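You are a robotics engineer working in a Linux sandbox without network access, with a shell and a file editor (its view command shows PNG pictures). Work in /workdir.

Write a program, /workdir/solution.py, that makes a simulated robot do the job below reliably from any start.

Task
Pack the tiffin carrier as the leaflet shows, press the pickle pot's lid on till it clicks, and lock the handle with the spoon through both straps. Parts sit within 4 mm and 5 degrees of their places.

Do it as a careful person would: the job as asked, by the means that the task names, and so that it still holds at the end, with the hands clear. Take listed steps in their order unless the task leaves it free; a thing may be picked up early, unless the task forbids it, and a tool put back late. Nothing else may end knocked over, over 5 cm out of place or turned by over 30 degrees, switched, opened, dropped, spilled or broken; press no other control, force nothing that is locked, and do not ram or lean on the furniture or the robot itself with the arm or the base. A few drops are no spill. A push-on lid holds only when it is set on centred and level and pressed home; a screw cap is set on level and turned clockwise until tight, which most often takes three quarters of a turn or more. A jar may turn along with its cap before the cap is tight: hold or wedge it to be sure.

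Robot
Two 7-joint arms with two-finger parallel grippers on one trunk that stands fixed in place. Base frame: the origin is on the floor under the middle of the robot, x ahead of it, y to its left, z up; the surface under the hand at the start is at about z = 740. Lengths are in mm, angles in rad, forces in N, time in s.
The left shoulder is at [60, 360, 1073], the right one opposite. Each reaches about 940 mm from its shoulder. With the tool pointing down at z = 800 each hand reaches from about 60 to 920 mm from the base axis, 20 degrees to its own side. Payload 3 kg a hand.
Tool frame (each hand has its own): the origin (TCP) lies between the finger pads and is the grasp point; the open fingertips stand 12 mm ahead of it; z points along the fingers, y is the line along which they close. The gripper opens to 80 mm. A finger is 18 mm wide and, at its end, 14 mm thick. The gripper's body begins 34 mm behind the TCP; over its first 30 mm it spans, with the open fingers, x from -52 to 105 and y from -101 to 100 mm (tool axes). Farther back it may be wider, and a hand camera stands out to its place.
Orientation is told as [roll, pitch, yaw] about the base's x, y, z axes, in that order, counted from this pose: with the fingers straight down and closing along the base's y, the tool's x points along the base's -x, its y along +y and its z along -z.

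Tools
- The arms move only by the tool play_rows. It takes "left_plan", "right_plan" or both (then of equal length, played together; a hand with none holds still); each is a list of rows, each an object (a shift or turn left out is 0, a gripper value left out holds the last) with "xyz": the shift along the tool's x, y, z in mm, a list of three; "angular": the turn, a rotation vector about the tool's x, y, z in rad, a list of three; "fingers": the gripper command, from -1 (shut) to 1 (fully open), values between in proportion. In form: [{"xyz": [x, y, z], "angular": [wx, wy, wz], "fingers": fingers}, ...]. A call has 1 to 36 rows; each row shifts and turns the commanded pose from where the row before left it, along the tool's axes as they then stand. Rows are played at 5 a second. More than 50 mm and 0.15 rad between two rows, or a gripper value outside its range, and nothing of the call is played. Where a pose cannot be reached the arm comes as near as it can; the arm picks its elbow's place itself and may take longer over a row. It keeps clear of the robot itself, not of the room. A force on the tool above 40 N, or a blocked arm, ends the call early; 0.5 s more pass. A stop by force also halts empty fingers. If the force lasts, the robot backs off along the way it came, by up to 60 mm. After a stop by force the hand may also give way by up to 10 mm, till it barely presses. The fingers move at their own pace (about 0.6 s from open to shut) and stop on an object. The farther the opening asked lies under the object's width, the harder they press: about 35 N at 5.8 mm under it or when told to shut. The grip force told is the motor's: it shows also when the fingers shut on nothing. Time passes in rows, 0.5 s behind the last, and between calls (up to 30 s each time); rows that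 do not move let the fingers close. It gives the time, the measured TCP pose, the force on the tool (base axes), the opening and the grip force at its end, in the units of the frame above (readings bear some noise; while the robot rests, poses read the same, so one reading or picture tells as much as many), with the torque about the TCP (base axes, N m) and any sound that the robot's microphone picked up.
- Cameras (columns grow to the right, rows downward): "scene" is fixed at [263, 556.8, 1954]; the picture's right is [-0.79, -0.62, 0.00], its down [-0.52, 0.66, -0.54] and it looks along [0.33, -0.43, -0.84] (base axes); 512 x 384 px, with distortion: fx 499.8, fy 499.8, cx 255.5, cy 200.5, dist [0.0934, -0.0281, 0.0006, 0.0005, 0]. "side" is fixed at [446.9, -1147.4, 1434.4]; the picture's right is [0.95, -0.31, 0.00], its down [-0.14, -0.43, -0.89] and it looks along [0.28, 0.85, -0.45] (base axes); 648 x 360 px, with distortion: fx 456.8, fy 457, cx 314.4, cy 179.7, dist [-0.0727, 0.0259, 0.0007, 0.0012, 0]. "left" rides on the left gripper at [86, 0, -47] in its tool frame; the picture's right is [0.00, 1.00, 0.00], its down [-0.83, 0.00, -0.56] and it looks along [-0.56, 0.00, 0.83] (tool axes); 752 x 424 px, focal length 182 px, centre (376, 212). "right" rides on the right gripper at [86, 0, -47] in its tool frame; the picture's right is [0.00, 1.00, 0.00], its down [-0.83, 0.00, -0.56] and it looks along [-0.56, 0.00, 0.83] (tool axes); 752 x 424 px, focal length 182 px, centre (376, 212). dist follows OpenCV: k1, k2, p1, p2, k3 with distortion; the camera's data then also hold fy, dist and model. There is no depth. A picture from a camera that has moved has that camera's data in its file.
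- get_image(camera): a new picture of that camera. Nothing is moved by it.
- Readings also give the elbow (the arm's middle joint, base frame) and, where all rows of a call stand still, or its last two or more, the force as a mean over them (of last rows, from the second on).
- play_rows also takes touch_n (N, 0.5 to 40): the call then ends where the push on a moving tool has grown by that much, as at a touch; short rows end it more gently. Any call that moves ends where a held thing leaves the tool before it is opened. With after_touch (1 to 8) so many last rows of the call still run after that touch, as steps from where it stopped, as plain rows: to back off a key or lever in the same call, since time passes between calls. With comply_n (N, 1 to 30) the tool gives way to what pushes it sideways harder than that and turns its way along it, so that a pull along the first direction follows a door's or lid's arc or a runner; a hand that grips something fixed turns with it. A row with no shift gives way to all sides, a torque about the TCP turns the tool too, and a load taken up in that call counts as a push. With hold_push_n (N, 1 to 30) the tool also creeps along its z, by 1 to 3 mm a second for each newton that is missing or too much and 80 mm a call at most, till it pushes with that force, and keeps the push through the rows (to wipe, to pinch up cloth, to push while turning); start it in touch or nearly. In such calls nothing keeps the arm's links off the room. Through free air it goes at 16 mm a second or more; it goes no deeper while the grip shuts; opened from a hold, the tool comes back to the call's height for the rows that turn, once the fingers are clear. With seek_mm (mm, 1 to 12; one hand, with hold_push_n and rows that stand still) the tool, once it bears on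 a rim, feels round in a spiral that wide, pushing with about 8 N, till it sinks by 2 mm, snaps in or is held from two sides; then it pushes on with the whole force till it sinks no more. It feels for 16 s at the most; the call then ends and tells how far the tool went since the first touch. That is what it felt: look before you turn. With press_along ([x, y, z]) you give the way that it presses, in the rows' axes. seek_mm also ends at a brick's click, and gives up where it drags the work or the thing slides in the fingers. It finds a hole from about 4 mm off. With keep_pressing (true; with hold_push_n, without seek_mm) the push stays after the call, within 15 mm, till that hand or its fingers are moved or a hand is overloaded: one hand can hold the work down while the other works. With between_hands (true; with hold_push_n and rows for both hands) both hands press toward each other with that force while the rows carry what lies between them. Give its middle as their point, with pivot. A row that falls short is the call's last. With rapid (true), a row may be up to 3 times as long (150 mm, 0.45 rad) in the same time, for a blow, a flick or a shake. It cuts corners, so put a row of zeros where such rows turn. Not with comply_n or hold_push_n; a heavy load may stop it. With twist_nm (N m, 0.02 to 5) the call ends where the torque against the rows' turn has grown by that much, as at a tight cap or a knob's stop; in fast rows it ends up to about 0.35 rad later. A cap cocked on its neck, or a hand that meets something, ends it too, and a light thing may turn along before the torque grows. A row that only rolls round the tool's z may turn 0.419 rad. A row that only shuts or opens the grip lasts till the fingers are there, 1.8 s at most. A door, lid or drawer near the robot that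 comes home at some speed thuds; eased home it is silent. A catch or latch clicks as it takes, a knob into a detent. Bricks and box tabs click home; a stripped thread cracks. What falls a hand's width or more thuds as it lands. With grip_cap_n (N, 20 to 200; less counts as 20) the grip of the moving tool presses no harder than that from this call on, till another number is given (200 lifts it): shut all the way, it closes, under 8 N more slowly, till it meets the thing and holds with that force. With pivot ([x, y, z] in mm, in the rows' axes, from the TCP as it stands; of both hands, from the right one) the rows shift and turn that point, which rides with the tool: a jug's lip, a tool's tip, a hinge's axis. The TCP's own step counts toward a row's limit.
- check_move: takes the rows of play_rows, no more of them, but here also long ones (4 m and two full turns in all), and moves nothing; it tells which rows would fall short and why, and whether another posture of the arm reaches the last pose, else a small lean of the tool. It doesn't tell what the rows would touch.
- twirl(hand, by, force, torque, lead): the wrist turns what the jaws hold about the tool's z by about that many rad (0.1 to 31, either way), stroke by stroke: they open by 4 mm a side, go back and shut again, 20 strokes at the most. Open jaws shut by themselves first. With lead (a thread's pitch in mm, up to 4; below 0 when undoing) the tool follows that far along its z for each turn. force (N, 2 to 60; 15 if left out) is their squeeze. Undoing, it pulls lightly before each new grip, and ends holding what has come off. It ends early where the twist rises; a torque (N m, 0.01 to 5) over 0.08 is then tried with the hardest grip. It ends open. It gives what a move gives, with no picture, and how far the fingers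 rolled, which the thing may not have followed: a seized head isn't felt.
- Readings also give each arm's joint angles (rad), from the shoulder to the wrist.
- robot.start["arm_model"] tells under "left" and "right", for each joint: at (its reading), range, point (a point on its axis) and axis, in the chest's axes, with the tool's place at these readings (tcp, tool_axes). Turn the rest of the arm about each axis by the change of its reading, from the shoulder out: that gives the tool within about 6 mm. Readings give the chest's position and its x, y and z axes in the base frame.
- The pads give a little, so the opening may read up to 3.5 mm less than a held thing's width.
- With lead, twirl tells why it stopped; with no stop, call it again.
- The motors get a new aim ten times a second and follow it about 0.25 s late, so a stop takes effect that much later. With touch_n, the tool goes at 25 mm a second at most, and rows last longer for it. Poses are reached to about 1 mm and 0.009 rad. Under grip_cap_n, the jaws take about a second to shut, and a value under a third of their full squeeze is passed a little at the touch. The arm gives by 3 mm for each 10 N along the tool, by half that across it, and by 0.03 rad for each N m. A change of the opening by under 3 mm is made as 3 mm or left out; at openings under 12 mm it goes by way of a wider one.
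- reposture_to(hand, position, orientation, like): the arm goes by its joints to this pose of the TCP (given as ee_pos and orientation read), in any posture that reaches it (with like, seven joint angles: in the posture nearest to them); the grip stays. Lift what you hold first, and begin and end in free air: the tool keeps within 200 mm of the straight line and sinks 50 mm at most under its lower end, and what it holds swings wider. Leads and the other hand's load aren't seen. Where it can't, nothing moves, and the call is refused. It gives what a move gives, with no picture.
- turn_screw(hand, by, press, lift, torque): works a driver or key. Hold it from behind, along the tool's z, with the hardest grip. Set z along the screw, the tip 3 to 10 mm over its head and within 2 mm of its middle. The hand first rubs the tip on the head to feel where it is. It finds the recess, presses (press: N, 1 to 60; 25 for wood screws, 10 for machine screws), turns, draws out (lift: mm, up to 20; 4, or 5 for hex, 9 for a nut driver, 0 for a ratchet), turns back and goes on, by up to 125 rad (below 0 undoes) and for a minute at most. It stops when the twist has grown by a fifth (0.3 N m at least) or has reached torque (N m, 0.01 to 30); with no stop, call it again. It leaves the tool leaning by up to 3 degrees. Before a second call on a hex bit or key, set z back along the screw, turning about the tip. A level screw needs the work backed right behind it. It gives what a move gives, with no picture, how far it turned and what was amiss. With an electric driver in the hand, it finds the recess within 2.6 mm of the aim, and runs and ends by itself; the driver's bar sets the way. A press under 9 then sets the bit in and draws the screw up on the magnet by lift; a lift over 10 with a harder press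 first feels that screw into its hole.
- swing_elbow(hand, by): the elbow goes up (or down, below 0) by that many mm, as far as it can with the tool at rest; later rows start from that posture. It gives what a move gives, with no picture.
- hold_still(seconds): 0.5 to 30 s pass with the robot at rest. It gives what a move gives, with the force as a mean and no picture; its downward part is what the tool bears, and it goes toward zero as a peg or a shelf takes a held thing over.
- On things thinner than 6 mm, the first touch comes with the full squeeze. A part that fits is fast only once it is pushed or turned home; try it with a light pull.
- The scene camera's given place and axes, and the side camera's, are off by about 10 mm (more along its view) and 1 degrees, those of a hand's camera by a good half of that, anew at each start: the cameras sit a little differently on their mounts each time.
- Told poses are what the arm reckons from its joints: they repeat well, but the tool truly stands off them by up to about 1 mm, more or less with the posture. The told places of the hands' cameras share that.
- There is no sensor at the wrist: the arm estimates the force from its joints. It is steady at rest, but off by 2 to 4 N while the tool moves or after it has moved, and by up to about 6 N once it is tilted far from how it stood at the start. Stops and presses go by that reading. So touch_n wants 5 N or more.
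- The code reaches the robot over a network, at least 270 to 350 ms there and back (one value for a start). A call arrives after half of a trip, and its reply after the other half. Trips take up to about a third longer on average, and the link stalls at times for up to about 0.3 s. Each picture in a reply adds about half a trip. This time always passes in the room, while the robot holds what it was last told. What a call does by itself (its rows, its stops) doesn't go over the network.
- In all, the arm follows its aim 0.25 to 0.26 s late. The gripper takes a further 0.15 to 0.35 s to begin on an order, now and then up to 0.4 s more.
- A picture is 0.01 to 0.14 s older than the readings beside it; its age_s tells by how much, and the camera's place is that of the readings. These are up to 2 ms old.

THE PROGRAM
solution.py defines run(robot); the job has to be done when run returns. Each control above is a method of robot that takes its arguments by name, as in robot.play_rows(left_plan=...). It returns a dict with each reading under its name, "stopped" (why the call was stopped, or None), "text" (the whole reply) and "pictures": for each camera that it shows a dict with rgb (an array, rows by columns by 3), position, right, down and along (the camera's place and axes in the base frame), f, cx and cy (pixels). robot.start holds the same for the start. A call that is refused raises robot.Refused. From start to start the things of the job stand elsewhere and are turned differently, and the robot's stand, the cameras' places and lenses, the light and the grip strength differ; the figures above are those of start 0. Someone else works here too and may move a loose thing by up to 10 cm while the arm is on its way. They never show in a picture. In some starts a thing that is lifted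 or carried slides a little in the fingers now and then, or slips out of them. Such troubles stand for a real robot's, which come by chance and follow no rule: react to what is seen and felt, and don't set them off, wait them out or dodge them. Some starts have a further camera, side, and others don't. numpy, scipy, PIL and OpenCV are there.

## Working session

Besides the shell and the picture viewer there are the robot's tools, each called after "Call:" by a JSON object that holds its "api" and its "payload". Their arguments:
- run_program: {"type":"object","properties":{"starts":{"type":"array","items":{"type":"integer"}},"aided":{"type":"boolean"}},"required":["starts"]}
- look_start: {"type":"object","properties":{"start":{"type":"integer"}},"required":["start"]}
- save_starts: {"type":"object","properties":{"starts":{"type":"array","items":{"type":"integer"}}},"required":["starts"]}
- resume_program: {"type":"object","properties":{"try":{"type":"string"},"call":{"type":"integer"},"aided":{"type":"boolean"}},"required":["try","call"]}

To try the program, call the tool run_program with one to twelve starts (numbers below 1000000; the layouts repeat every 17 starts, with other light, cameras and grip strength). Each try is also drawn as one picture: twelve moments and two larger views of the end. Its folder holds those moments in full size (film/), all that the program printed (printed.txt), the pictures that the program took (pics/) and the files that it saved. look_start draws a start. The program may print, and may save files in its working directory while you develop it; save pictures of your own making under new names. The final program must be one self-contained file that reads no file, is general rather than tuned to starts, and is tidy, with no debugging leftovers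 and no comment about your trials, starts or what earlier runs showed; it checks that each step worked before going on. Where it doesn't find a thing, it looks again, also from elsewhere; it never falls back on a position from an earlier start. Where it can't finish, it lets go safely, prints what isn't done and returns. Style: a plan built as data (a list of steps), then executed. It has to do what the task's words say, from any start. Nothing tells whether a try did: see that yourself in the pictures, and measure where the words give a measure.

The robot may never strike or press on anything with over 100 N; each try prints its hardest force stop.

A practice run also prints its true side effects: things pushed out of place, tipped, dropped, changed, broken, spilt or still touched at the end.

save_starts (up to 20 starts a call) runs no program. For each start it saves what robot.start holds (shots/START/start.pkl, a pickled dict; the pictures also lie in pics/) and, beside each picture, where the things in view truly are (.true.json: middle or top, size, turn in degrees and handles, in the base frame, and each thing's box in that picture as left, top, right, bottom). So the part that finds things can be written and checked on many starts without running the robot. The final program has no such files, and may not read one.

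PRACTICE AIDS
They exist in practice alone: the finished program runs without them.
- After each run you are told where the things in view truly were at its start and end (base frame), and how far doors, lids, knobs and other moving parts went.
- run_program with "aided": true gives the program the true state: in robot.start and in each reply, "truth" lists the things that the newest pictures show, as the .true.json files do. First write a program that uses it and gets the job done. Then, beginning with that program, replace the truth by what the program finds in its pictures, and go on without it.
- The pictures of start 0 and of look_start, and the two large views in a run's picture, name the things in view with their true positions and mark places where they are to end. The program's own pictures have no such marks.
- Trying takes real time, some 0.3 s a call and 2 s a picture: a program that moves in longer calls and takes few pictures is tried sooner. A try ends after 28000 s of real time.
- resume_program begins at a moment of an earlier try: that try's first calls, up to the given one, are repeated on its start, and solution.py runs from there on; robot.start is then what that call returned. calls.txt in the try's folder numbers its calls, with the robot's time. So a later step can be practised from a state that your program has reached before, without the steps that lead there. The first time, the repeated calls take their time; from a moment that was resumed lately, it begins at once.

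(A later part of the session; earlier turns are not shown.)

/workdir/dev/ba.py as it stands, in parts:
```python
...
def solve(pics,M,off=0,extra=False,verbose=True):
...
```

```bash
cd /workdir; cat runs/007_start7/log.txt
```

```text
far cam [ 0.5  -0.46  0.17] [-0.0005 -0.0009  0.001 ] read [ 0.5 -1.3 -0.5] [-0.002 -0.002  0.003] [-1.8, -2.4, -0.2]
hold cam [ 0.49 -0.56  0.17] [-0.0005 -0.0007  0.    ] read [ 0.1 -1.2 -0.9] [-0.001  0.     0.001] [-2.2, -2.6, -0.4]
hold cam [ 0.49 -0.56  0.17] [-0.0005 -0.0007 -0.    ] read [ 0.1 -1.2 -0.9] [-0.001  0.     0.001] [-2.2, -2.5, -0.3]
z-.3 cam [ 0.39 -0.56  0.47] [-0.0005 -0.0007 -0.    ] read [ 0.1 -1.2 -0.5] [-0.001  0.     0.001] [-2.2, -2.4, -0.3]
z-.3 cam [ 0.41 -0.66 -0.53] [-0.0005 -0.0003 -0.0003] read [ 0.3 -1.4 -1.3] [-0.001  0.     0.001] [-2.0, -2.2, 0.6]
z-.3 cam [ 0.42 -0.66 -0.13] [-0.0005 -0.0005 -0.0003] read [ 0.2 -1.3 -0.9] [-0.001  0.     0.001] [-2.1, -2.3, 0.6]
z-.3 cam [ 0.42 -0.66  0.17] [-0.0005 -0.0005 -0.0003] read [ 0.2 -1.3 -0.6] [-0.001  0.     0.001] [-2.2, -2.3, 0.7]
x.3 cam [ 0.12 -0.66  0.17] [-0.0005 -0.0005 -0.0003] read [-0.1 -1.3 -0.6] [-0.001  0.     0.001] [-2.0, -2.3, 0.4]
x.3 cam [-0.18 -0.66  0.17] [-0.0005 -0.0005 -0.0003] read [-0.4 -1.4 -0.6] [-0.001  0.     0.001] [-2.1, -2.3, 0.5]
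x.3 cam [-0.48 -0.66  0.17] [-0.0005 -0.0005 -0.0003] read [-0.7 -1.3 -0.6] [-0.001  0.     0.001] [-2.2, -2.3, 0.6]
x.3 cam [ 0.38 -0.17 -0.18] [-0.001  -0.0005  0.    ] read [ 0.2 -0.9 -0.6] [-0.001  0.     0.001] [-1.7, -2.3, -0.6]
yaw.002 cam [ 0.29 -0.17 -0.08] [-0.001  -0.0006 -0.002 ] read [ 0.2 -1.  -0.7] [-0.001 -0.    -0.001] [-1.5, -2.3, -0.6]
yaw.002 cam [ 0.29 -0.17 -0.08] [-0.001  -0.0006 -0.004 ] read [ 0.2 -1.  -0.8] [-0.001 -0.    -0.003] [-1.4, -2.3, -0.6]
yaw.002 cam [ 0.34 -0.07 -0.14] [-0.0006 -0.0003  0.0028] read [ 0.2 -1.  -0.9] [-0.001 -0.     0.004] [-2.0, -2.3, -0.6]
yaw.002 cam [ 0.35 -0.07 -0.04] [-0.0006 -0.0005  0.0008] read [ 0.2 -1.  -0.8] [-0.001 -0.     0.002] [-2.0, -2.3, -0.6]
yaw.002 cam [ 0.34 -0.07 -0.04] [-0.0006 -0.0004 -0.0012] read [ 0.2 -1.  -0.8] [-0.001 -0.     0.   ] [-2.0, -2.1, -0.7]
rx.002 cam [ 0.34 -0.07 -0.04] [-0.0026 -0.0004 -0.0012] read [ 0.2 -1.  -0.8] [-0.003 -0.    -0.   ] [-1.9, -2.2, -0.5]
rx.002 cam [ 0.35 -0.07 -0.04] [-0.0046 -0.0005 -0.0012] read [ 0.2 -1.  -0.8] [-0.005 -0.    -0.   ] [-2.2, -2.1, -0.8]
rx.002 cam [ 0.53 -0.41  0.11] [ 0.0013 -0.005  -0.0012] read [ 0.2 -1.  -0.9] [-0.001 -0.004 -0.001] [-3.0, -2.4, -0.7]
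rx.002 cam [ 0.53 -0.42 -0.01] [-0.001  -0.0047 -0.0013] read [ 0.2 -1.1 -0.8] [-0.001 -0.003 -0.001] [-2.8, -2.6, -0.3]
rx.002 cam [ 0.53 -0.42 -0.01] [-0.0029 -0.0048 -0.0013] read [ 0.2 -1.1 -0.8] [-0.003 -0.003 -0.001] [-2.8, -2.6, -0.3]
y20 cam [-0.   -0.02  0.19] [-0.0029 -0.0045 -0.001 ] read [-0.3 -0.6 -0.5] [-0.005 -0.004 -0.002] [-1.2, -0.8, 0.7]
y20 cam [ 0.13 -0.42 -0.61] [-0.003  -0.0041 -0.0014] read [-0.3 -0.8 -1.4] [-0.005 -0.004 -0.002] [0.4, -2.1, 0.1]
y20 cam [-0.18 -0.52 -0.5 ] [-0.0028 -0.0042 -0.0013] read [-0.6 -0.7 -1.4] [-0.005 -0.004 -0.   ] [-0.6, -1.1, 0.3]
far cam [ 0.26 -0.07 -0.17] [-0.001   0.0008 -0.0003] read [-0.2 -0.8 -0.9] [-0.002  0.002  0.002] [-1.2, -1.1, 0.1]
far cam [ 0.63 -0.08 -1.16] [-0.0009 -0.0016 -0.0038] read [ 0.1 -0.8 -1.7] [-0.003 -0.    -0.003] [-2.0, -3.1, -0.8]
hold cam [ 0.54 -0.19 -1.05] [-0.0008 -0.0017 -0.004 ] read [ 0.2 -1.  -1.7] [-0.001 -0.001 -0.004] [-2.2, -3.3, -0.7]
far cam [-0.72 -0.35  0.26] [0.0018 0.0022 0.0026] read [-0.8 -0.8 -0.6] [0.001 0.001 0.002] [-0.1, 0.3, -1.1]
far cam [ 0.31 -0.82  0.2 ] [ 0.0019 -0.006  -0.0033] read [ 0.  -1.4 -0.7] [-0.    -0.005 -0.002] [-1.5, -1.3, -2.0]
```

```bash
mkdir -p /workdir/src; cd /workdir; cat > src/00_head.py <<'E'
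"""Pack a tiffin carrier with two arms.

The job is a list of steps (PLAN, at the end of the file).  Every step looks
for its part, takes it, measures how it lies in the fingers, sets it in its
place and looks at the result.  Lengths are in mm and angles in rad; a pose is
a 4 x 4 matrix in the robot's base frame.
"""
import itertools
from dataclasses import dataclass, field

import cv2
import numpy as np
from scipy.optimize import least_squares
from scipy.spatial.transform import Rotation

E
cat > src/10_geometry.py <<'E'
# ---------------------------------------------------------------- geometry

X, Y, Z = np.eye(3)
TOOL_DOWN = np.diag([-1.0, 1.0, -1.0])


def rad(degrees):
    return np.radians(degrees)


def wrap(angle, period=2 * np.pi):
    return (angle + period / 2) % period - period / 2


def norm(v):
    return np.linalg.norm(v, axis=-1)


def unit(v):
    return v / np.maximum(norm(v), 1e-9)[..., None]


def heading(angle):
    """The level unit vector (or vectors) at this angle from the base's x."""
    angle = np.asarray(angle, float)
    return np.stack([np.cos(angle), np.sin(angle), np.zeros_like(angle)], -1)


def rotation(vector):
    return cv2.Rodrigues(np.asarray(vector, float))[0]


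def rotation_vector(matrix):
    return Rotation.from_matrix(matrix[:3, :3]).as_rotvec()


def pose(position=(0, 0, 0), axes=np.eye(3)):
    result = np.eye(4)
    result[:3, :3] = axes
    result[:3, 3] = position
    return result


def upright(position, yaw=0.0):
    return pose(position, rotation(yaw * Z))


def tool_pose(position, yaw=0.0, lean=0.0):
    """Fingers down, camera facing along yaw; lean > 0 points the fingers that way too."""
    return pose(position, rotation(yaw * Z) @ rotation(-lean * Y) @ TOOL_DOWN)


def inverse(a):
    return pose(-a[:3, :3].T @ a[:3, 3], a[:3, :3].T)


def carry(a, points):
    return np.asarray(points, float) @ a[:3, :3].T + a[:3, 3]


def shifted(a, offset):
    return pose(a[:3, 3] + offset, a[:3, :3])


def nudged(a, step):
    """Pose a after a small shift and turn (six numbers) in its own axes."""
    return a @ pose(step[:3], rotation(step[3:6]))


def yaw_of(a):
    return np.arctan2(a[1, 0], a[0, 0])


def tilt_of(a):
    return np.arccos(np.clip(a[2, 2], -1, 1))


def gap(a, b):
    """Distance and angle between two poses."""
    return norm(a[:3, 3] - b[:3, 3]), norm(rotation_vector(inverse(a) @ b))


def between(a, b, share):
    turn = rotation_vector(inverse(a) @ b)
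    return pose(a[:3, 3] + share * (b[:3, 3] - a[:3, 3]), a[:3, :3] @ rotation(share * turn))


E
cat > src/20_vision.py <<'E'
# ---------------------------------------------------------------- pictures

CAMERA_DIP = np.arctan2(0.5624, 0.8269)
NOMINAL_MOUNT = pose((86, 0, -47), np.array([
    [0, -np.cos(CAMERA_DIP), -np.sin(CAMERA_DIP)],
    [1, 0, 0],
    [0, -np.sin(CAMERA_DIP), np.cos(CAMERA_DIP)]]))


def sample(image, uv):
    """Interpolated values of an image at an array of pixel positions (n x m x 2)."""
    uv = np.nan_to_num(uv).astype(np.float32)
    return cv2.remap(image, uv[..., 0], uv[..., 1], cv2.INTER_CUBIC, borderMode=cv2.BORDER_REPLICATE)


class View:
    """A hand camera's picture, with the pose of the tool and of the camera."""

    def __init__(self, picture, mount=NOMINAL_MOUNT, opening=80.0):
        axes = np.column_stack([picture["right"], picture["down"], picture["along"]])
        told = pose(picture["position"], Rotation.from_matrix(axes).as_matrix())
        self.tool = told @ inverse(NOMINAL_MOUNT)
        self.camera = self.tool @ mount
        self.opening = opening
        self.rgb = np.ascontiguousarray(picture["rgb"])
        self.focal = float(picture["f"])
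        self.centre = np.array([picture["cx"], picture["cy"]], float) - 0.5
        self.layers = {}

    @property
    def eye(self):
        return self.camera[:3, 3]

    def layer(self, name):
        """The picture as grey, as colour, or as the strength of red or blue."""
        if name not in self.layers:
            rgb = self.rgb.astype(np.float32)
            red, green, blue = cv2.split(rgb)
            self.layers[name] = {"grey": lambda: (red + green + blue) / 3,
                                 "colour": lambda: rgb,
                                 "red": lambda: red - (green + blue) / 2,
                                 "blue": lambda: blue - (red + green) / 2}[name]()
        return self.layers[name]

    def project(self, points):
        local = carry(inverse(self.camera), points)
        depth = np.where(local[..., 2:] > 5, local[..., 2:], np.nan)
        return local[..., :2] / depth * self.focal + self.centre

    def rays(self, uv):
        """Directions, in the camera's axes, of pixel positions."""
        flat = (np.asarray(uv, float) - self.centre) / self.focal
        return np.concatenate([flat, np.ones_like(flat[..., :1])], -1)

    def inside(self, uv, margin=3):
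        height, width = self.rgb.shape[:2]
        return ((uv[..., 0] > margin) & (uv[..., 0] < width - 1 - margin)
                & (uv[..., 1] > margin) & (uv[..., 1] < height - 1 - margin))


E
cat > dev/lib.py <<'E'
import glob,pickle,sys,time,json
for _f in sorted(glob.glob('/workdir/src/*.py')):
    exec(compile(open(_f).read(),_f,'exec'))
np.set_printoptions(precision=3,suppress=True,linewidth=200)
def mount_of(x): return nudged(NOMINAL_MOUNT,np.r_[x[:3],np.array(x[3:6])/100])
def rect(v,T,xr,yr,k,gamma=0.7,grid=10):
    A,B=np.meshgrid(np.arange(*xr,1/k),np.arange(yr[1],yr[0],-1/k))
    uv=v.project(carry(T,np.stack([A,B,0*A],-1)))
    im=sample(v.rgb,uv)[:,:,::-1]
    im=np.ascontiguousarray((255*(im/255.)**gamma).astype(np.uint8))
    if grid:
        for x in np.arange(np.ceil(xr[0]/grid)*grid,xr[1],grid):
            c=int(round((x-xr[0])*k)); im[::6,c]=(0,255,0) if x else (0,0,255); cv2.putText(im,'%g'%x,(c+1,10),0,0.33,(0,255,255),1)
        for y in np.arange(np.ceil(yr[0]/grid)*grid,yr[1],grid):
            c=min(int(round((yr[1]-y)*k)),im.shape[0]-1); im[c,::6]=(0,255,0) if y else (0,0,255); cv2.putText(im,'%g'%y,(0,c-1),0,0.33,(0,255,255),1)
    return im
def tile(ims,cols,out='/workdir/view/a.png'):
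    h=max(i.shape[0] for i in ims); w=max(i.shape[1] for i in ims); rows=(len(ims)+cols-1)//cols
    M=np.zeros((rows*h,cols*w,3),np.uint8)
    for k,i in enumerate(ims): M[k//cols*h:k//cols*h+i.shape[0],k%cols*w:k%cols*w+i.shape[1]]=i
    cv2.imwrite(out,M)
E
cat > dev/fing2.py <<'E'
exec(open('/workdir/dev/lib.py').read())
cal=pickle.load(open('dev/cal006.pkl','rb'))
data=pickle.load(open('runs/006_start7/cal.pkl','rb'))
ims=[]
pl=pose((9,0,0),np.array([[0,0,-1],[1,0,0],[0,-1,0]]))
for h,k in (('right',8),('right',9),('right',10)):
    pics=[p for hh,r,p in data if hh==h]
    v=View(pics[k],mount_of(cal[7,h]))
    x0={8:25,9:5,10:-25}[k]
    ims.append(rect(v,v.tool@pl,(x0,x0+50),(-16,38),10,grid=5))
tile(ims,3)
E
python3 dev/fing2.py
```

```text
(no output)
```

View /workdir/view/a.png

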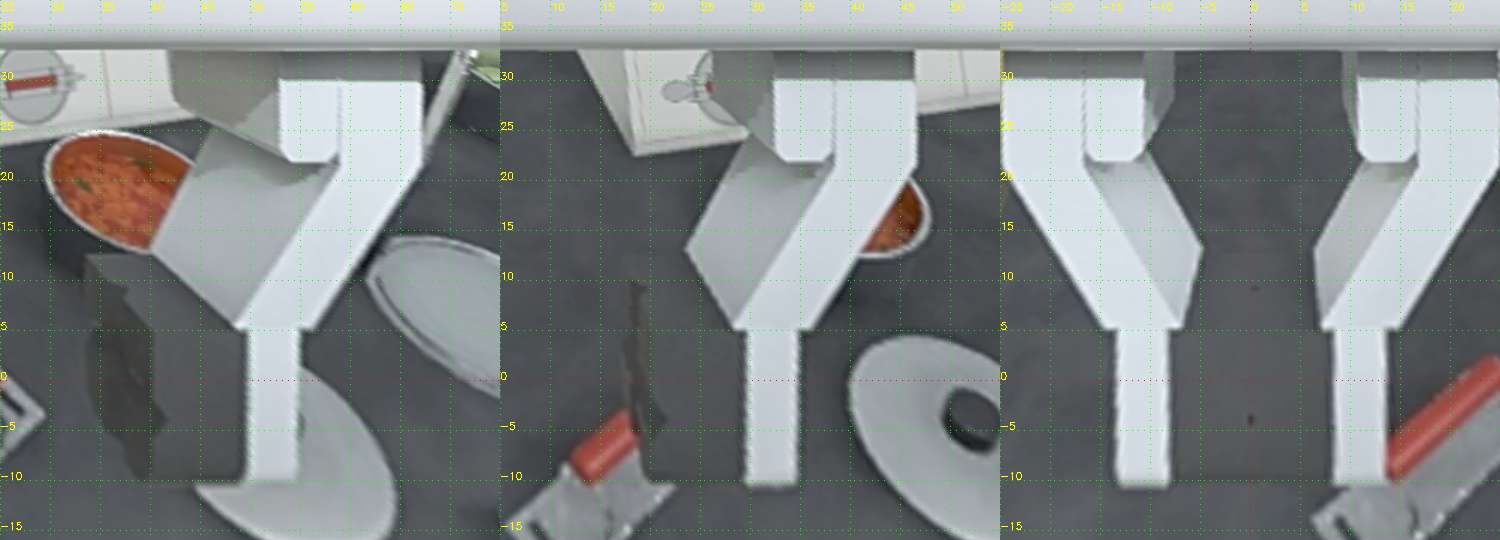

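```bash
cd /workdir; cat > src/21_edges.py <<'E'
    def cover(self, solids=()):
        """Mask of what the own hand and these convex solids (clouds of points) hide."""
        mask = np.zeros(self.rgb.shape[:2], np.uint8)
        for solid in [carry(self.tool, part) for part in hand_in_picture(self.opening)] + list(solids):
            uv = self.project(solid)
            uv = uv[np.isfinite(uv).all(1)]
            if len(uv) > 2:
                corners = cv2.convexHull(np.clip(uv, -3000, 3000).round().astype(np.int32))
                cv2.fillConvexPoly(mask, corners, 1)
        return cv2.dilate(mask, np.ones((5, 5), np.uint8))


def box_corners(xs, ys, zs):
    return np.array(list(itertools.product(xs, ys, zs)), float)


def drum(radius, low, high):
    """Points that span an upright cylinder."""
    ring = radius * heading(np.linspace(0, 2 * np.pi, 24, endpoint=False))
    return np.vstack([ring + low * Z, ring + high * Z])


def hand_in_picture(opening):
    """The convex parts of the hand that its own camera sees, in the tool's frame."""
    half = opening / 2
    parts = [box_corners((-22, 22), (-103, 103), (-60, -34))]
    for side in (-1, 1):
        pad = box_corners((-9.5, 9.5), (half - 1, half + 15), (-6, 11))
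        shank = np.vstack([box_corners((-11, 11), (half + 8, half + 17), (-5,)),
                           box_corners((-11, 11), (half + 12, half + 28), (-21, -36))])
        parts += [pad * (1, side, 1), shank * (1, side, 1)]
    return parts


@dataclass
class Edges:
    """Points on a thing's edges, in its own frame.

    along and outward are directions at each point.  contrast is +1 where the
    inner side is the brighter in the named layer, -1 where it is the darker and
    0 where either may be.
    """
    points: np.ndarray
    along: np.ndarray
    outward: np.ndarray
    contrast: int = 0
    layer: str = "colour"
    weight: float = 1.0

    def only(self, chosen):
        return Edges(self.points[chosen], self.along[chosen], self.outward[chosen],
                     self.contrast, self.layer, self.weight)

    def at(self, place):
        axes = place[:3, :3].T
        return Edges(carry(place, self.points), self.along @ axes, self.outward @ axes,
                     self.contrast, self.layer, self.weight)


def line(start, end, outward, spacing=2.0, **look):
    start, end = np.asarray(start, float), np.asarray(end, float)
    count = max(2, int(norm(end - start) / spacing) + 1)
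    points = np.linspace(start, end, count)
    return Edges(points, np.tile(unit(end - start), (count, 1)),
                 np.tile(np.asarray(outward, float), (count, 1)), **look)


def circle(radius, height, count=90, **look):
    angles = np.linspace(0, 2 * np.pi, count, endpoint=False)
    return Edges(radius * heading(angles) + height * Z, heading(angles + np.pi / 2), heading(angles), **look)


def edge_profiles(view, edges, reach, cover=None):
    """Strength of the picture's edges across the model's edges (given in the base frame).

    Returns the indices of the points in sight, their pixels and normals, the
    offsets searched and the strength at each of them.
    """
    uv = view.project(edges.points)
    tangent = unit(view.project(edges.points + 0.3 * edges.along) - uv)
    normal = tangent[:, ::-1] * (1, -1)
    normal *= np.sign(np.sum(normal * (view.project(edges.points + 0.3 * edges.outward) - uv), 1))[:, None]
    seen = np.flatnonzero(view.inside(uv) & np.isfinite(normal).all(1))
    if cover is not None:
        pixel = uv[seen].round().astype(int)
        seen = seen[cover[pixel[:, 1], pixel[:, 0]] == 0]
    uv, tangent, normal = uv[seen], tangent[seen], normal[seen]
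    offsets = np.arange(-reach - 1, reach + 1.01, 0.5)
    if not len(seen):
        return seen, uv, normal, offsets[1:-1], np.zeros((0, len(offsets) - 2))
    track = uv[:, None] + offsets[None, :, None] * normal[:, None]
    image = view.layer(edges.layer)
    profile = sum(sample(image, track + k * tangent[:, None]) for k in (-1, 0, 1)) / 3
    slope = profile[:, :-2] - profile[:, 2:]
    if slope.ndim == 3:
        strength = norm(slope) / np.sqrt(3)
    else:
        strength = slope * edges.contrast if edges.contrast else np.abs(slope)
    return seen, uv, normal, offsets[1:-1], strength


def find_edges(view, edges, reach, cover=None, faint=2.5):
    """For each model point in sight, the picture's edge near it.

    Returns indices, the edge's pixels, the normals there and a trust from 0 to 1.
    """
    seen, uv, normal, offsets, strength = edge_profiles(view, edges, reach, cover)
    middle = strength[:, 1:-1]
    peak = (middle >= strength[:, :-2]) & (middle > strength[:, 2:]) & (middle > faint)
    merit = np.sqrt(np.where(peak, middle, 0)) * np.exp(-0.5 * (offsets[1:-1] / reach) ** 2)
    rows, best = np.arange(len(seen)), merit.argmax(1) + 1
    before, top, after = (strength[rows, best + k] for k in (-1, 0, 1))
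    shift = offsets[best] + 0.25 * (before - after) / np.minimum(before - 2 * top + after, -1e-6)
    found = peak[rows, best - 1]
    trust = np.where(found, top / (np.abs(top) + 8), 0)
    return seen, uv + np.where(found, shift, 0)[:, None] * normal, normal, trust


E
cat > src/25_calibration.py <<'E'
# ---------------------------------------------------------------- hand cameras

FINGER = dict(x=9.0, x2=10.5, z=0.0, inner=9.3, outer=14.5, tip=10.5, slant=0.0, slant2=0.0, top=-30.0, side=26.7)


def finger_edges(opening, F=FINGER):
    """Edges of the fingers' bright side faces, in the tool's frame."""
    white = dict(contrast=1, layer="grey", spacing=1.0)
    result = []
    for side in (-1, 1):
        def at(x, y, z):
            return x, side * (opening / 2 + y), z + F['z']
        x, x2 = F['x'], F['x2']
        result += [line(at(x, F['inner'], -3), at(x, F['inner'], 8.5), -side * Y, **white),
                   line(at(x, F['outer'], -3), at(x, F['outer'], 8.5), side * Y, **white),
                   line(at(x, 10.8, F['tip']), at(x, 13, F['tip']), Z, weight=2, **white),
                   line(at(x2, 16.8 + F['slant'], -7), at(x2, 25.4 + F['slant2'], -20), side * Y, **white),
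                   line(at(x2, F['side'], -23), at(x2, F['side'], -28), side * Y, **white),
                   line(at(x2, 15, F['top']), at(x2, 25, F['top']), -Z, **white)]
    return result


def features(view):
    grey = cv2.createCLAHE(2.0, (6, 4)).apply(cv2.cvtColor(view.rgb, cv2.COLOR_RGB2GRAY))
    free = 255 - 255 * cv2.dilate(view.cover(), np.ones((45, 45), np.uint8))
    sift = cv2.SIFT_create(2500, contrastThreshold=0.02, enable_precise_upscale=True)
    marks, looks = sift.detectAndCompute(grey, free)
    if looks is None:
        return np.zeros((0, 2)), np.zeros(0), np.zeros((0, 128), np.float32)
    return (np.array([mark.pt for mark in marks]), np.array([mark.size for mark in marks]),
            np.sqrt(looks / looks.sum(1, keepdims=True)))


def matched_rays(views):
    """Pairs of rays to one spot of the room: view numbers, both rays and a weight."""
    found = [features(view) for view in views]
    pairs = []
    for i, j in itertools.combinations(range(len(views)), 2):
        (uv_i, size_i, look_i), (uv_j, size_j, look_j) = found[i], found[j]
        if norm(views[i].eye - views[j].eye) < 40 or min(len(uv_i), len(uv_j)) < 2:
            continue
        alike = look_i @ look_j.T
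        rows, partner = np.arange(len(uv_i)), alike.argmax(1)
        mutual = alike.argmax(0)[partner] == rows
        second, first = np.sort(np.partition(alike, -2, axis=1)[:, -2:], axis=1).T
        ray_i, ray_j = views[i].rays(uv_i), views[j].rays(uv_j[partner])
        off_plane = np.sum(np.cross(unit(views[j].eye - views[i].eye), unit(ray_i) @ views[i].camera[:3, :3].T)
                           * (unit(ray_j) @ views[j].camera[:3, :3].T), 1)
        good = mutual & (1 - first < 0.64 * (1 - second)) & (np.abs(off_plane) < 0.06)
        weight = 1 / np.maximum(1, np.maximum(size_i, size_j[partner]) / 3)
        pairs.append(np.column_stack([rows * 0 + i, rows * 0 + j, ray_i, ray_j, weight])[good])
    return np.vstack(pairs) if pairs else np.zeros((0, 9))


def ray_misses(views, pairs, mount):
    """By how many pixels matched rays miss each other with the camera on this mount."""
    cameras = np.array([view.tool @ mount for view in views])
    one, other = cameras[pairs[:, 0].astype(int)], cameras[pairs[:, 1].astype(int)]
    a = np.einsum("nij,nj->ni", one[:, :3, :3], pairs[:, 2:5])
    b = np.einsum("nij,nj->ni", other[:, :3, :3], pairs[:, 5:8])
    base = other[:, :3, 3] - one[:, :3, 3]
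    slope_a = np.einsum("nji,nj->ni", one[:, :3, :2], np.cross(b, base))
    slope_b = np.einsum("nji,nj->ni", other[:, :3, :2], np.cross(base, a))
    miss = np.sum(np.cross(base, a) * b, 1) / np.hypot(norm(slope_a), norm(slope_b))
    return miss * views[0].focal * pairs[:, 8]


E
cat > dev/fing3.py <<'E'
exec(open('/workdir/dev/lib.py').read())
import os
from scipy.sparse import lil_matrix
cams=[]
for d in sorted(glob.glob('runs/006_start*')):
    data=pickle.load(open(d+'/cal.pkl','rb'))
    for h in ('left','right'):
        views=[View(p,opening=r[h+'_opening']) for hh,r,p in data if hh==h and r[h+'_opening']>10]
        pairs=matched_rays(views[:9]); x=np.zeros(6)
        S=np.array([1,1,1,.01,.01,.01])
        for sc in (3,1,.3): x=least_squares(lambda x:ray_misses(views,pairs,nudged(NOMINAL_MOUNT,x*S)),x,loss='cauchy',f_scale=sc).x
        cams.append([d,h,views,pairs,x,x.copy()])
keys=['inner','outer','tip','slant','slant2','top','side','dx']
def Fof(p):
    F=dict(FINGER)
    for k,v in zip(keys,p):
        if k=='dx': F['x']+=v; F['x2']+=v
        else: F[k]+=v
    return F
p=np.zeros(len(keys))
for reach in (4,2,1.5):
    H=[]
    for c in cams:
        hits=[]
        for v in c[2]:
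            v.camera=v.tool@nudged(NOMINAL_MOUNT,c[4]*S)
            for k,e in enumerate(finger_edges(v.opening,Fof(p))):
                i,uv,n,t=find_edges(v,e.at(v.tool),reach,faint=12)
                hits.append((v.opening,k,i[t>0],uv[t>0],n[t>0],t[t>0]*e.weight*(0.3 if v.opening>70 else 0.8)))
        H.append(hits)
    def res(z,parts=False):
        F=Fof(z[:len(keys)]); out=[]; cache={}
        for ci,(c,hits) in enumerate(zip(cams,H)):
            m=nudged(NOMINAL_MOUNT,z[len(keys)+6*ci:][:6]*S); mi=inverse(m)
            out.append(ray_misses(c[2],c[3],m)); o=[]
            for (op,k,i,uv,n,t) in hits:
                op=round(op)
                if op not in cache: cache[op]=finger_edges(op,F)
                q=carry(mi,cache[op][k].points[i]); o.append(t*((q[:,:2]/q[:,2:]*182.5+c[2][0].centre-uv)*n).sum(1))
            out.append(np.concatenate(o))
        return out if parts else np.concatenate(out)
    z=np.r_[p,np.concatenate([c[4] for c in cams])]
    z=least_squares(res,z,loss='cauchy',f_scale=0.3,max_nfev=15).x
    p=z[:len(keys)]
    for ci,c in enumerate(cams): c[4]=z[len(keys)+6*ci:][:6]
    print({k:round(float(v),2) for k,v in Fof(p).items()})
o=res(z,True)
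for ci,c in enumerate(cams): print(c[0],c[1],c[4],c[4]-c[5],np.median(np.abs(o[2*ci])).round(3),np.median(np.abs(o[2*ci+1])).round(3))
pickle.dump({(int(c[0].split('start')[1]),c[1]):c[4] for c in cams},open('dev/cal006.pkl','wb'))
E
time python3 dev/fing3.py
```

```text
Traceback (most recent call last):
  File "/workdir/dev/fing3.py", line 1, in <module>
    exec(open('/workdir/dev/lib.py').read())
    ~~~~^^^^^^^^^^^^^^^^^^^^^^^^^^^^^^^^^^^^
  File "<string>", line 3, in <module>
  File "/workdir/src/21_edges.py", line 1
    def cover(self, solids=()):
IndentationError: unexpected indent

real	0m0.501s
user	0m0.628s
sys	0m0.036s
```

```bash
cd /workdir; python3 - <<'E'
a=open('src/20_vision.py').read().rstrip('\n')+'\n\n'+open('src/21_edges.py').read()
open('src/20_vision.py','w').write(a)
E
rm src/21_edges.py; time python3 dev/fing3.py
```

```text
Traceback (most recent call last):
  File "/workdir/dev/fing3.py", line 43, in <module>
    z=least_squares(res,z,loss='cauchy',f_scale=0.3,max_nfev=15).x
      ~~~~~~~~~~~~~^^^^^^^^^^^^^^^^^^^^^^^^^^^^^^^^^^^^^^^^^^^^^
  File "/workdir/dev/fing3.py", line 39, in res
    q=carry(mi,cache[op][k].points[i]); o.append(t*((q[:,:2]/q[:,2:]*182.5+c[2][0].centre-uv)*n).sum(1))
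               ~~~~~~~~~~~~~~~~~~~^^^
IndexError: index 14 is out of bounds for axis 0 with size 14

real	0m9.712s
user	0m13.306s
sys	0m1.491s
```

```bash
cd /workdir; sed -i 's/count = max(2, int(norm(end - start) \/ spacing) + 1)/count = count or max(2, round(norm(end - start) \/ spacing) + 1)/; s/def line(start, end, outward, spacing=2.0, \*\*look)/def line(start, end, outward, spacing=2.0, count=None, **look)/' src/20_vision.py; sed -i "s/-20), side \* Y, \*\*white/-20), side * Y, count=15, **white/" src/25_calibration.py; sed -i "s/z=least_squares(res,z,loss='cauchy',f_scale=0.3,max_nfev=15).x/\n    for it in range(6):\n        r=res(z); J=np.array([(res(z+1e-3*e)-r)\/1e-3 for e in np.eye(len(z))]).T if it%3==0 else J; w=1\/(1+(r\/.3)**2); z=z-np.linalg.solve(J.T@(J*w[:,None]),J.T@(w*r))/" dev/fing3.py; time python3 dev/fing3.py
```

```text
{'x': 8.98, 'x2': 10.48, 'z': 0.0, 'inner': 9.4, 'outer': 14.5, 'tip': 10.41, 'slant': -1.17, 'slant2': -1.17, 'top': -30.15, 'side': 25.5}
{'x': 8.97, 'x2': 10.47, 'z': 0.0, 'inner': 9.41, 'outer': 14.51, 'tip': 10.42, 'slant': -1.17, 'slant2': -1.14, 'top': -30.14, 'side': 25.5}
{'x': 8.96, 'x2': 10.46, 'z': 0.0, 'inner': 9.42, 'outer': 14.51, 'tip': 10.43, 'slant': -1.16, 'slant2': -1.13, 'top': -30.14, 'side': 25.5}
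runs/006_start0 left [-2.634  0.302 -5.179 -0.294  0.204  0.452] [-0.306 -0.126 -0.61  -0.052  0.059 -0.014] 0.178 0.062
runs/006_start0 right [-3.112 -9.702 11.547  0.27  -1.349  0.728] [ 0.392  0.462 -0.287  0.027 -0.057 -0.039] 0.295 0.062
runs/006_start3 left [ 0.467  3.665  0.666  0.679 -0.098  0.815] [ 0.179  0.142  0.817  0.059 -0.029 -0.044] 0.169 0.038
runs/006_start3 right [ -0.582   0.136 -12.361  -1.548   1.051  -0.081] [-0.441 -0.465 -2.186 -0.148  0.05  -0.049] 0.289 0.031
runs/006_start6 left [-3.695  1.509 -4.957 -0.238  0.088  1.184] [ 0.116 -0.447 -1.003 -0.141 -0.001 -0.033] 0.179 0.049
runs/006_start6 right [ 0.912  6.235 -1.695 -0.521  0.576  0.399] [-0.234 -0.171  0.163 -0.022  0.038  0.04 ] 0.174 0.049
runs/006_start7 left [ 5.21  -2.496  1.117  0.036 -1.415  0.814] [-0.003 -0.542 -0.287 -0.127  0.013  0.023] 0.181 0.042
runs/006_start7 right [ 3.332 -0.179  1.297 -0.493 -0.105  0.976] [-0.071  0.197  0.481  0.051  0.026  0.04 ] 0.141 0.034
real	0m16.809s
user	0m21.141s
sys	0m1.621s
```

```bash
cd /workdir; cat > dev/meas.py <<'E'
exec(open('/workdir/dev/lib.py').read())
cal=pickle.load(open('dev/cal006.pkl','rb'))
def V(name,run='004_start7',s=7):
    r=pickle.load(open(f'runs/{run}/{name}.pkl','rb'))['pictures']; h=list(r)[0]
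    return View(r[h],mount_of(cal[s,h]))
def pfit(views,model,p0,free,reaches=(4,2,1.5,1.5),verbose=True):
    """model(p,view)->list of Edges in base frame"""
    p=dict(p0)
    for reach in reaches:
        H=[]
        for v in views:
            cov=v.cover()
            H.append([find_edges(v,e,reach,cov) for e in model(p,v)])
        def res(x):
            q=dict(p); q.update(zip(free,x)); o=[]
            for v,hs in zip(views,H):
                for e,(i,uv,n,t) in zip(model(q,v),hs):
                    o.append(t*np.nan_to_num(((v.project(e.points[i])-uv)*n).sum(1)))
            return np.concatenate(o)
        x=np.array([p[k] for k in free],float)
        for it in range(6):
            r=res(x); J=np.array([(res(x+1e-3*e)-r)/1e-3 for e in np.eye(len(x))]).T; w=1/(1+(r/(.25*reach))**2)
            x=x-np.linalg.solve(J.T@(J*w[:,None])+1e-3*np.eye(len(x)),J.T@(w*r))
        p.update(zip(free,x))
    if verbose: print({k:round(float(p[k]),2) for k in free},'med',np.median(np.abs(r[r!=0])).round(2),(r!=0).mean().round(2))
    return p
def overlay(v,edges,k=4,pad=15):
    uv=np.vstack([v.project(e.points) for e in edges]); uv=uv[np.isfinite(uv).all(1)]
    lo=np.clip(uv.min(0)-pad,0,None).astype(int); hi=np.clip(uv.max(0)+pad,0,(751,423)).astype(int)
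    im=cv2.resize(v.rgb[lo[1]:hi[1],lo[0]:hi[0],::-1],None,fx=k,fy=k,interpolation=cv2.INTER_CUBIC)
    for q in uv:
        q=((q-lo+.5)*k-.5).round().astype(int)
        if 0<=q[0]<im.shape[1]-1 and 0<=q[1]<im.shape[0]-1: im[q[1]:q[1]+2,q[0]:q[0]+2]=(0,255,0)
    return np.ascontiguousarray(im[::-1,::-1])
E
cat > dev/m1.py <<'E'
exec(open('/workdir/dev/meas.py').read())
def rod(a,b,r,eye,**kw):
    a,b=np.array(a,float),np.array(b,float); ax=unit(b-a); d=eye-a; d-=ax*(d@ax); D=norm(d); u=d/D; w=np.cross(ax,u)
    c=r/D; s=np.sqrt(1-c*c)
    return [line(a+r*(c*u+k*s*w),b+r*(c*u+k*s*w),k*w,count=25,**kw) for k in (-1,1)]
def handle(p,v):
    T=upright((p['x'],p['y'],740),rad(p['yaw'])); eye=carry(inverse(T),v.eye); E=[]; g=dict(contrast=1,layer='grey')
    L,W,h=p['L'],p['W'],p['h']
    for s in (-1,1):
        E+=[line((-69,s*W,h),(69,s*W,h),s*Y,count=40,**g)] if s*eye[1]<W else []
        E+=[line((s*L,-17,h),(s*L,17,h),s*X,count=12,**g)] if s*eye[0]<L else []
        a,b,w=p['a'],p['b'],p['w']
        E+=[line((s*a,-10,h),(s*a,10,h),s*X,count=10,**g)] if s*eye[0]<a else []
        E+=[line((s*b,-10,h),(s*b,10,h),-s*X,count=10,**g)] if s*eye[0]>b else []
        for t in (-1,1): E+=[line((s*59.5,t*w,h),(s*62,t*w,h),-t*Y,count=3,**g)] if t*eye[1]>w else []
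    E+=rod((-40,0,p['gz']),(40,0,p['gz']),p['gr'],eye,contrast=1,layer='red')
    return [e.at(T) for e in E]
vs=[V('h%d'%i) for i in range(1,7)]
p=pfit(vs,handle,dict(x=639,y=-367,yaw=53,L=71,W=19,h=2.5,a=58,b=64,w=12,gz=41,gr=9),'x y yaw L W h a b w gz gr'.split())
T=upright((p['x'],p['y'],740),rad(p['yaw']))
side=T@pose((0,0,0),np.array([[1,0,0],[0,0,-1],[0,1,0]]))
ims=[rect(vs[5],T@pose((0,0,p['h'])),(-78,78),(-24,24),5),rect(vs[4],T@pose((0,0,p['h'])),(-78,78),(-24,24),5),rect(vs[4],side,(-78,78),(-5,55),5),rect(vs[2],T@pose((-38,0,0),np.array([[0,0,-1],[-1,0,0],[0,1,0]])),(-78,78),(-5,55),5)]
S=upright((584,-2,758),rad(-79))
s1,s2,s3=V('s1'),V('s2'),V('s3')
def spoon(p,v):
    T=upright((p['x'],p['y'],p['z']),rad(p['yaw'])); eye=carry(inverse(T),v.eye); E=[]; g=dict(contrast=1,layer='grey')
    for s in (-1,1):
        E+=[line((-85,s*p['w'],0 if s*eye[1]<0 else -p['t']),(50,s*p['w'],0 if s*eye[1]<0 else -p['t']),s*Y,count=40,**g)]
    an=np.linspace(-2.6,2.6,40); pts=np.c_[p['bx']+p['ba']*np.cos(an),p['bb']*np.sin(an),0*an+p['bz']]
    E+=[Edges(pts,unit(np.c_[-p['ba']*np.sin(an),p['bb']*np.cos(an),0*an]),heading(an),1,'grey')]
    E+=[line((-100,-1.5,0),(-100,1.5,0),-X,count=5,**g)]
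    return [e.at(T) for e in E]
q=pfit([s1,s2,s3],spoon,dict(x=584,y=-2,z=760,yaw=-79,w=5.5,t=2,bx=78,ba=22,bb=14.5,bz=0),'x y z yaw w t bx ba bb bz'.split())
S=upright((q['x'],q['y'],q['z']),rad(q['yaw']))
tile(ims,2); a=cv2.imread('view/a.png')
tile([a,rect(s1,S,(-110,110),(-20,20),7),rect(s3,S@pose((0,-5,0),np.array([[1,0,0],[0,0,-1],[0,1,0]])),(-110,110),(-26,12),7)],1)
E
python3 dev/m1.py
```

```text
{'x': 639.6, 'y': -366.27, 'yaw': 53.18, 'L': 71.04, 'W': 19.1, 'h': 3.94, 'a': 57.33, 'b': 63.96, 'w': 13.28, 'gz': 42.52, 'gr': 7.7} med 0.11 0.93
{'x': 583.94, 'y': -1.34, 'z': 760.94, 'yaw': -79.45, 'w': 5.03, 't': 0.34, 'bx': 77.87, 'ba': 22.18, 'bb': 15.09, 'bz': 0.48} med 0.12 1.0
```

View /workdir/view/a.png

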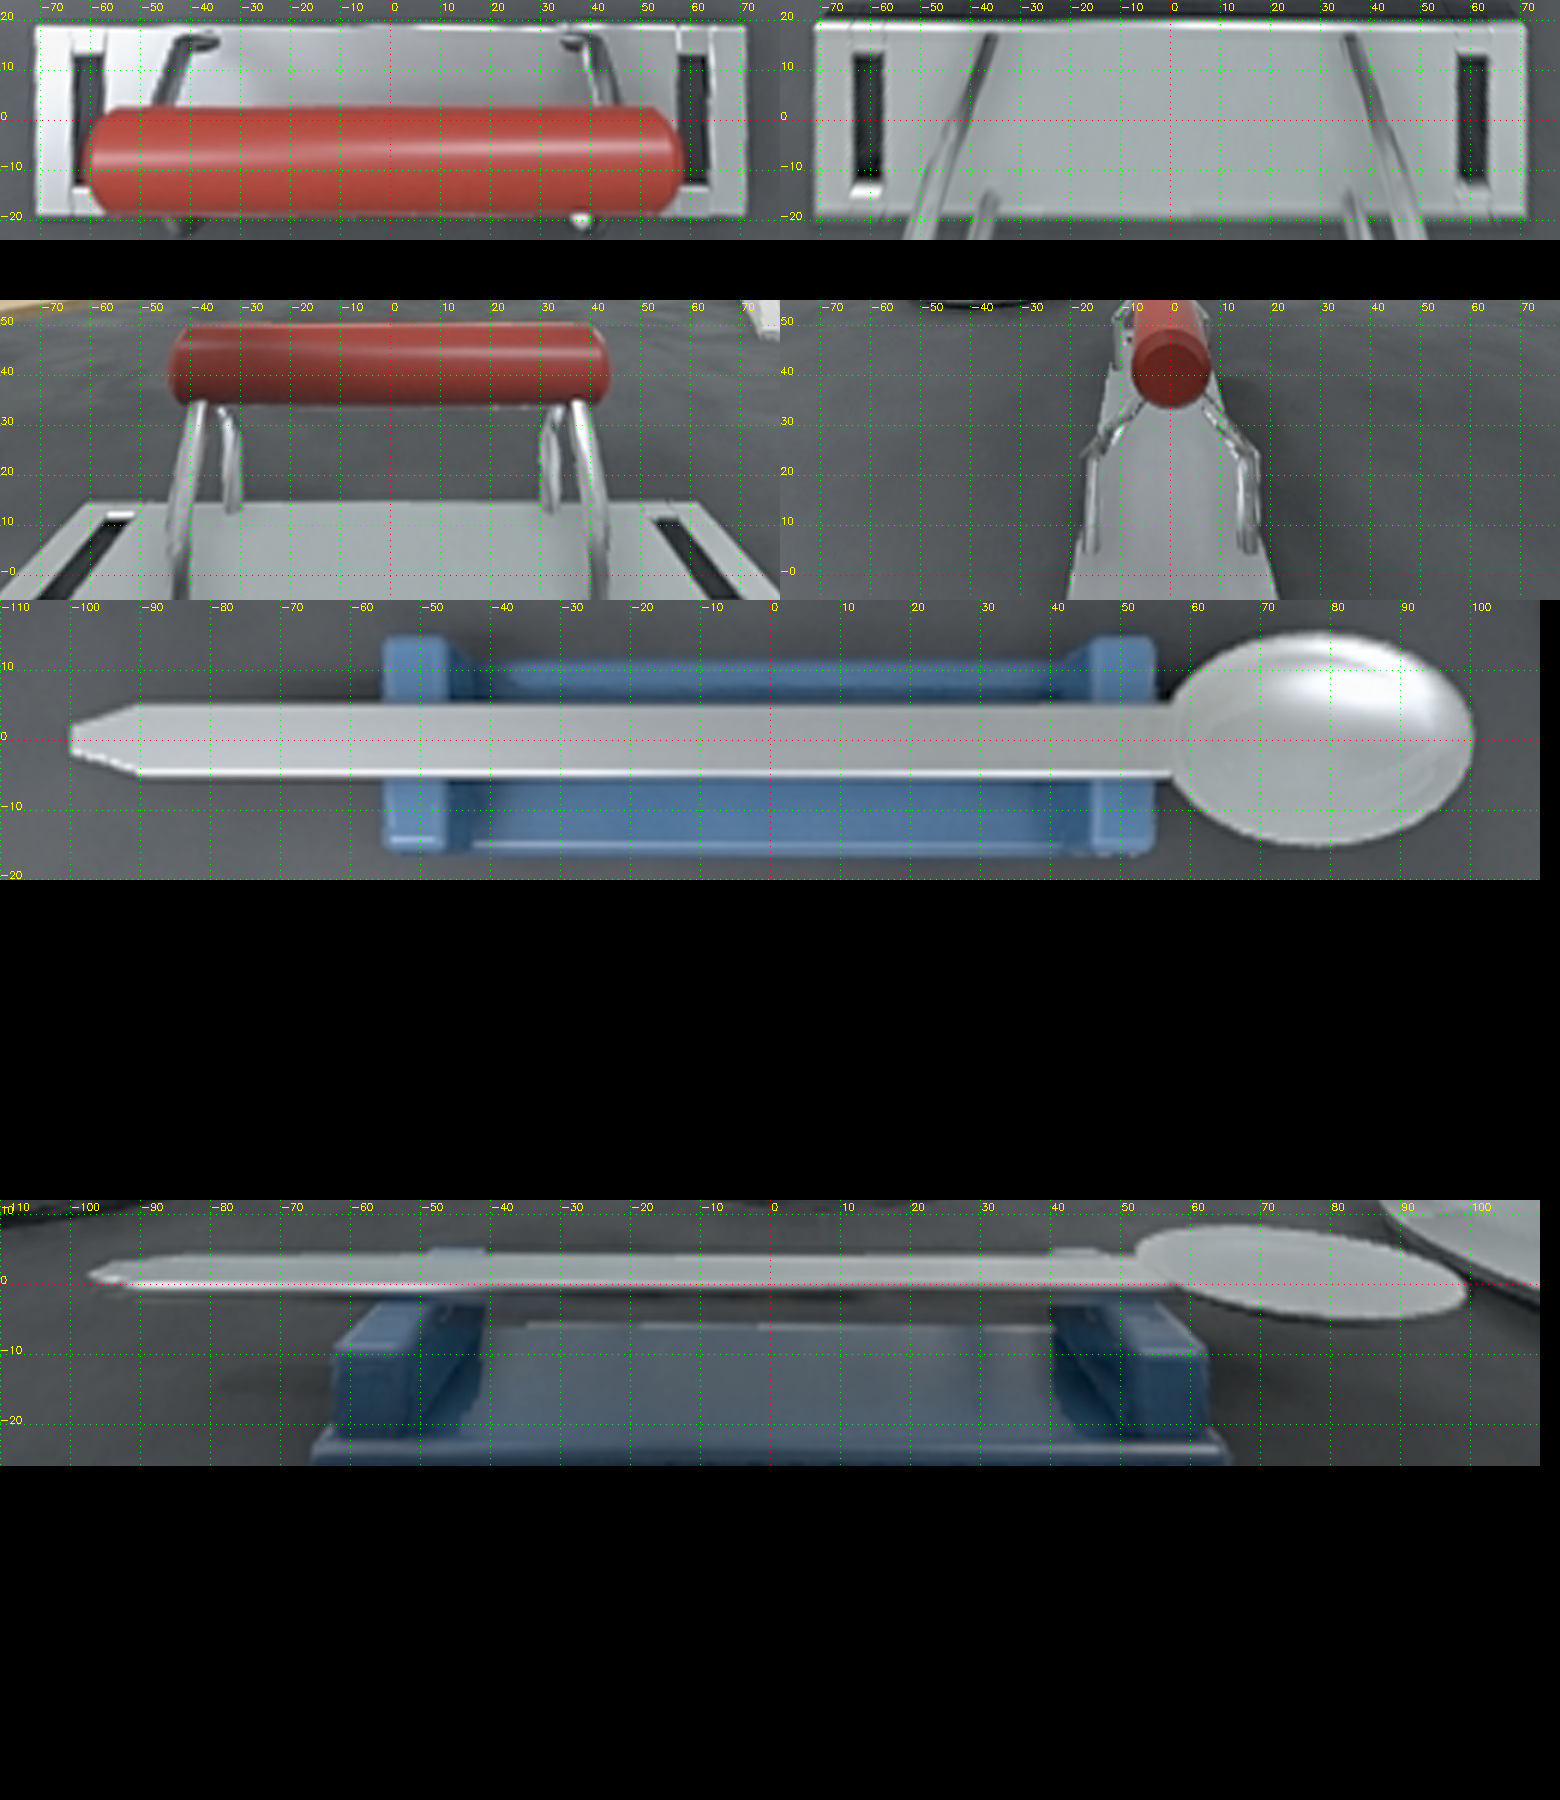

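```bash
cd /workdir; cat > dev/m2.py <<'E'
exec(open('/workdir/dev/meas.py').read())
def frame(p,v):
    T=upright((p['x'],p['y'],740),rad(p['yaw'])); eye=carry(inverse(T),v.eye); E=[]; g=dict(contrast=1,layer='grey')
    c=circle(p['R'],p['h'],90,**g); E+=[c.only(c.outward@unit(eye*(1,1,0))>0.1)]
    for s in (-1,1):
        for t in (-1,1):
            # silhouette corner
            out=(s*eye[0]>61)==(t*eye[1]>p['w'])
            x=s*(p['a'] if (s*eye[0]>61)==(t*eye[1]>p['w']) else p['b'])
            E+=[line((x,t*p['w'],20),(x,t*p['w'],180),t*Y,count=50)]
    return [e.at(T) for e in E]
vs=[V('f%d'%i) for i in (3,5,6)]
p=pfit(vs,frame,dict(x=726,y=8,yaw=-66,R=62,h=2.5,w=10,a=59.5,b=62),'x y yaw R h w a b'.split())
T=upright((p['x'],p['y'],740),rad(p['yaw']))
YZ=np.array([[0,0,-1],[-1,0,0],[0,1,0]])
ims=[rect(vs[2],T@pose((-62,0,0),YZ),(-16,16),(165,202),10,grid=5),rect(vs[1],T@pose((-62,0,0),YZ),(-16,16),(165,202),10,grid=5),rect(vs[2],T@pose((59.5,0,0),YZ),(-16,16),(165,202),10,grid=5),rect(V('f2'),T@pose((0,0,3)),(-68,68),(-68,68),3)]
tile(ims,4); a=cv2.imread('view/a.png')
def side(v,c,xr,yr,k):
    d=unit((v.eye-c)*(1,1,0)); return rect(v,pose(c,np.column_stack([np.cross(Z,d),Z,d])),xr,yr,k,gamma=0.55)
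ims=[side(V('t2'),np.array([658,214,740]),(-65,65),(-5,70),4),side(V('l2'),np.array([653,-184,740]),(-65,65),(-25,50),4),side(V('p3'),np.array([846,370,740]),(-30,30),(-5,40),6)]
tile(ims,3); b=cv2.imread('view/a.png')
ims=[side(V('s3'),np.array([730,1,740]),(-70,70),(-15,30),5),side(V('h3'),np.array([790,-207,740]),(-65,65),(-10,60),4),rect(V('t3'),upright((919,189,755)),(-40,40),(-35,35),4)]
tile(ims,3); c=cv2.imread('view/a.png')
cv2.imwrite('view/a.png',np.vstack([np.pad(i,((0,0),(0,1560-i.shape[1]),(0,0))) if i.shape[1]<1560 else i[:,:1560] for i in (a,b,c)]) ) 
g=dict(contrast=1,layer='grey')
def lid(p,v):
    T=upright((p['x'],p['y'],740)); eye=carry(inverse(T),v.eye); k=circle(p['kr'],p['kh'],40,contrast=-1,layer='grey')
    return [circle(p['R'],p['h'],**g).at(T),k.only(k.outward@unit(eye*(1,1,0))<-0.1).at(T)]
pfit([V('l1'),V('l2'),V('f1'),V('f4'),V('h2')],lid,dict(x=653,y=-184,R=57.5,h=6,kr=13,kh=28),'x y R h kr kh'.split())
def tin(p,v):
    T=upright((p['x'],p['y'],740)); return [circle(p['R'],p['h'],**g).at(T),circle(p['r'],p['h2'],contrast=-1,layer='grey').at(T)]
pfit([V('t1'),V('t2'),V('p2')],tin,dict(x=658,y=214,R=57.5,h=51,r=55,h2=51),'x y R h r h2'.split(),reaches=(2,1.5,1))
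def blue(p,v):
    T=upright((p['x'],p['y'],740)); eye=carry(inverse(T),v.eye); u=unit(eye*(1,1,0)); a=circle(p['R'],p['h'],60,contrast=1,layer='blue'); b=circle(p['R'],p['h0'],60,contrast=1,layer='blue')
    return [a.only(a.outward@u<0.1).at(T),b.only(b.outward@u>0.4).at(T)]
pfit([V('p2'),V('p3'),V('t2'),V('t1')],blue,dict(x=709,y=347,R=24,h=11,h0=0),'x y R h h0'.split())
def pot(p,v):
    T=upright((p['x'],p['y'],740)); eye=carry(inverse(T),v.eye); u=unit(eye*(1,1,0)); a=circle(p['R'],p['h'],60,**g); b=circle(p['Rb'],0.5,60,**g);c=circle(p['Rs'],p['hs'],60,**g); d=circle(p['Rf'],p['hf'],60,contrast=1,layer='red')
    return [a.only(a.outward@u<-0.5).at(T),b.only(b.outward@u>0.4).at(T),c.only(np.abs(c.outward@u-.05)<0.2).at(T),d.only(d.outward@u>0.3).at(T)]
pfit([V('p1'),V('p2'),V('p3'),V('t2')],pot,dict(x=846,y=370,R=20,h=28,Rb=22,Rs=22,hs=19,Rf=18.5,hf=28),'x y R h Rb Rs Rf hf'.split(),reaches=(2,1.5,1))
E
python3 dev/m2.py
```

```text
{'x': 724.9, 'y': 9.78, 'yaw': -66.54, 'R': 61.62, 'h': 4.84, 'w': 11.79, 'a': 58.27, 'b': 60.58} med 0.13 0.93
{'x': 653.48, 'y': -183.2, 'R': 57.67, 'h': 8.51, 'kr': 13.66, 'kh': 26.84} med 0.09 0.96
{'x': 657.52, 'y': 214.1, 'R': 57.51, 'h': 50.93, 'r': 54.73, 'h2': 50.5} med 0.13 0.93Traceback (most recent call last):
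  File "/workdir/dev/m2.py", line 36, in <module>
    pfit([V('p2'),V('p3'),V('t2'),V('t1')],blue,dict(x=709,y=347,R=24,h=11,h0=0),'x y R h h0'.split())
    ~~~~^^^^^^^^^^^^^^^^^^^^^^^^^^^^^^^^^^^^^^^^^^^^^^^^^^^^^^^^^^^^^^^^^^^^^^^^^^^^^^^^^^^^^^^^^^^^^^
  File "<string>", line 22, in pfit
  File "<string>", line 18, in res
IndexError: index 31 is out of bounds for axis 0 with size 31
```

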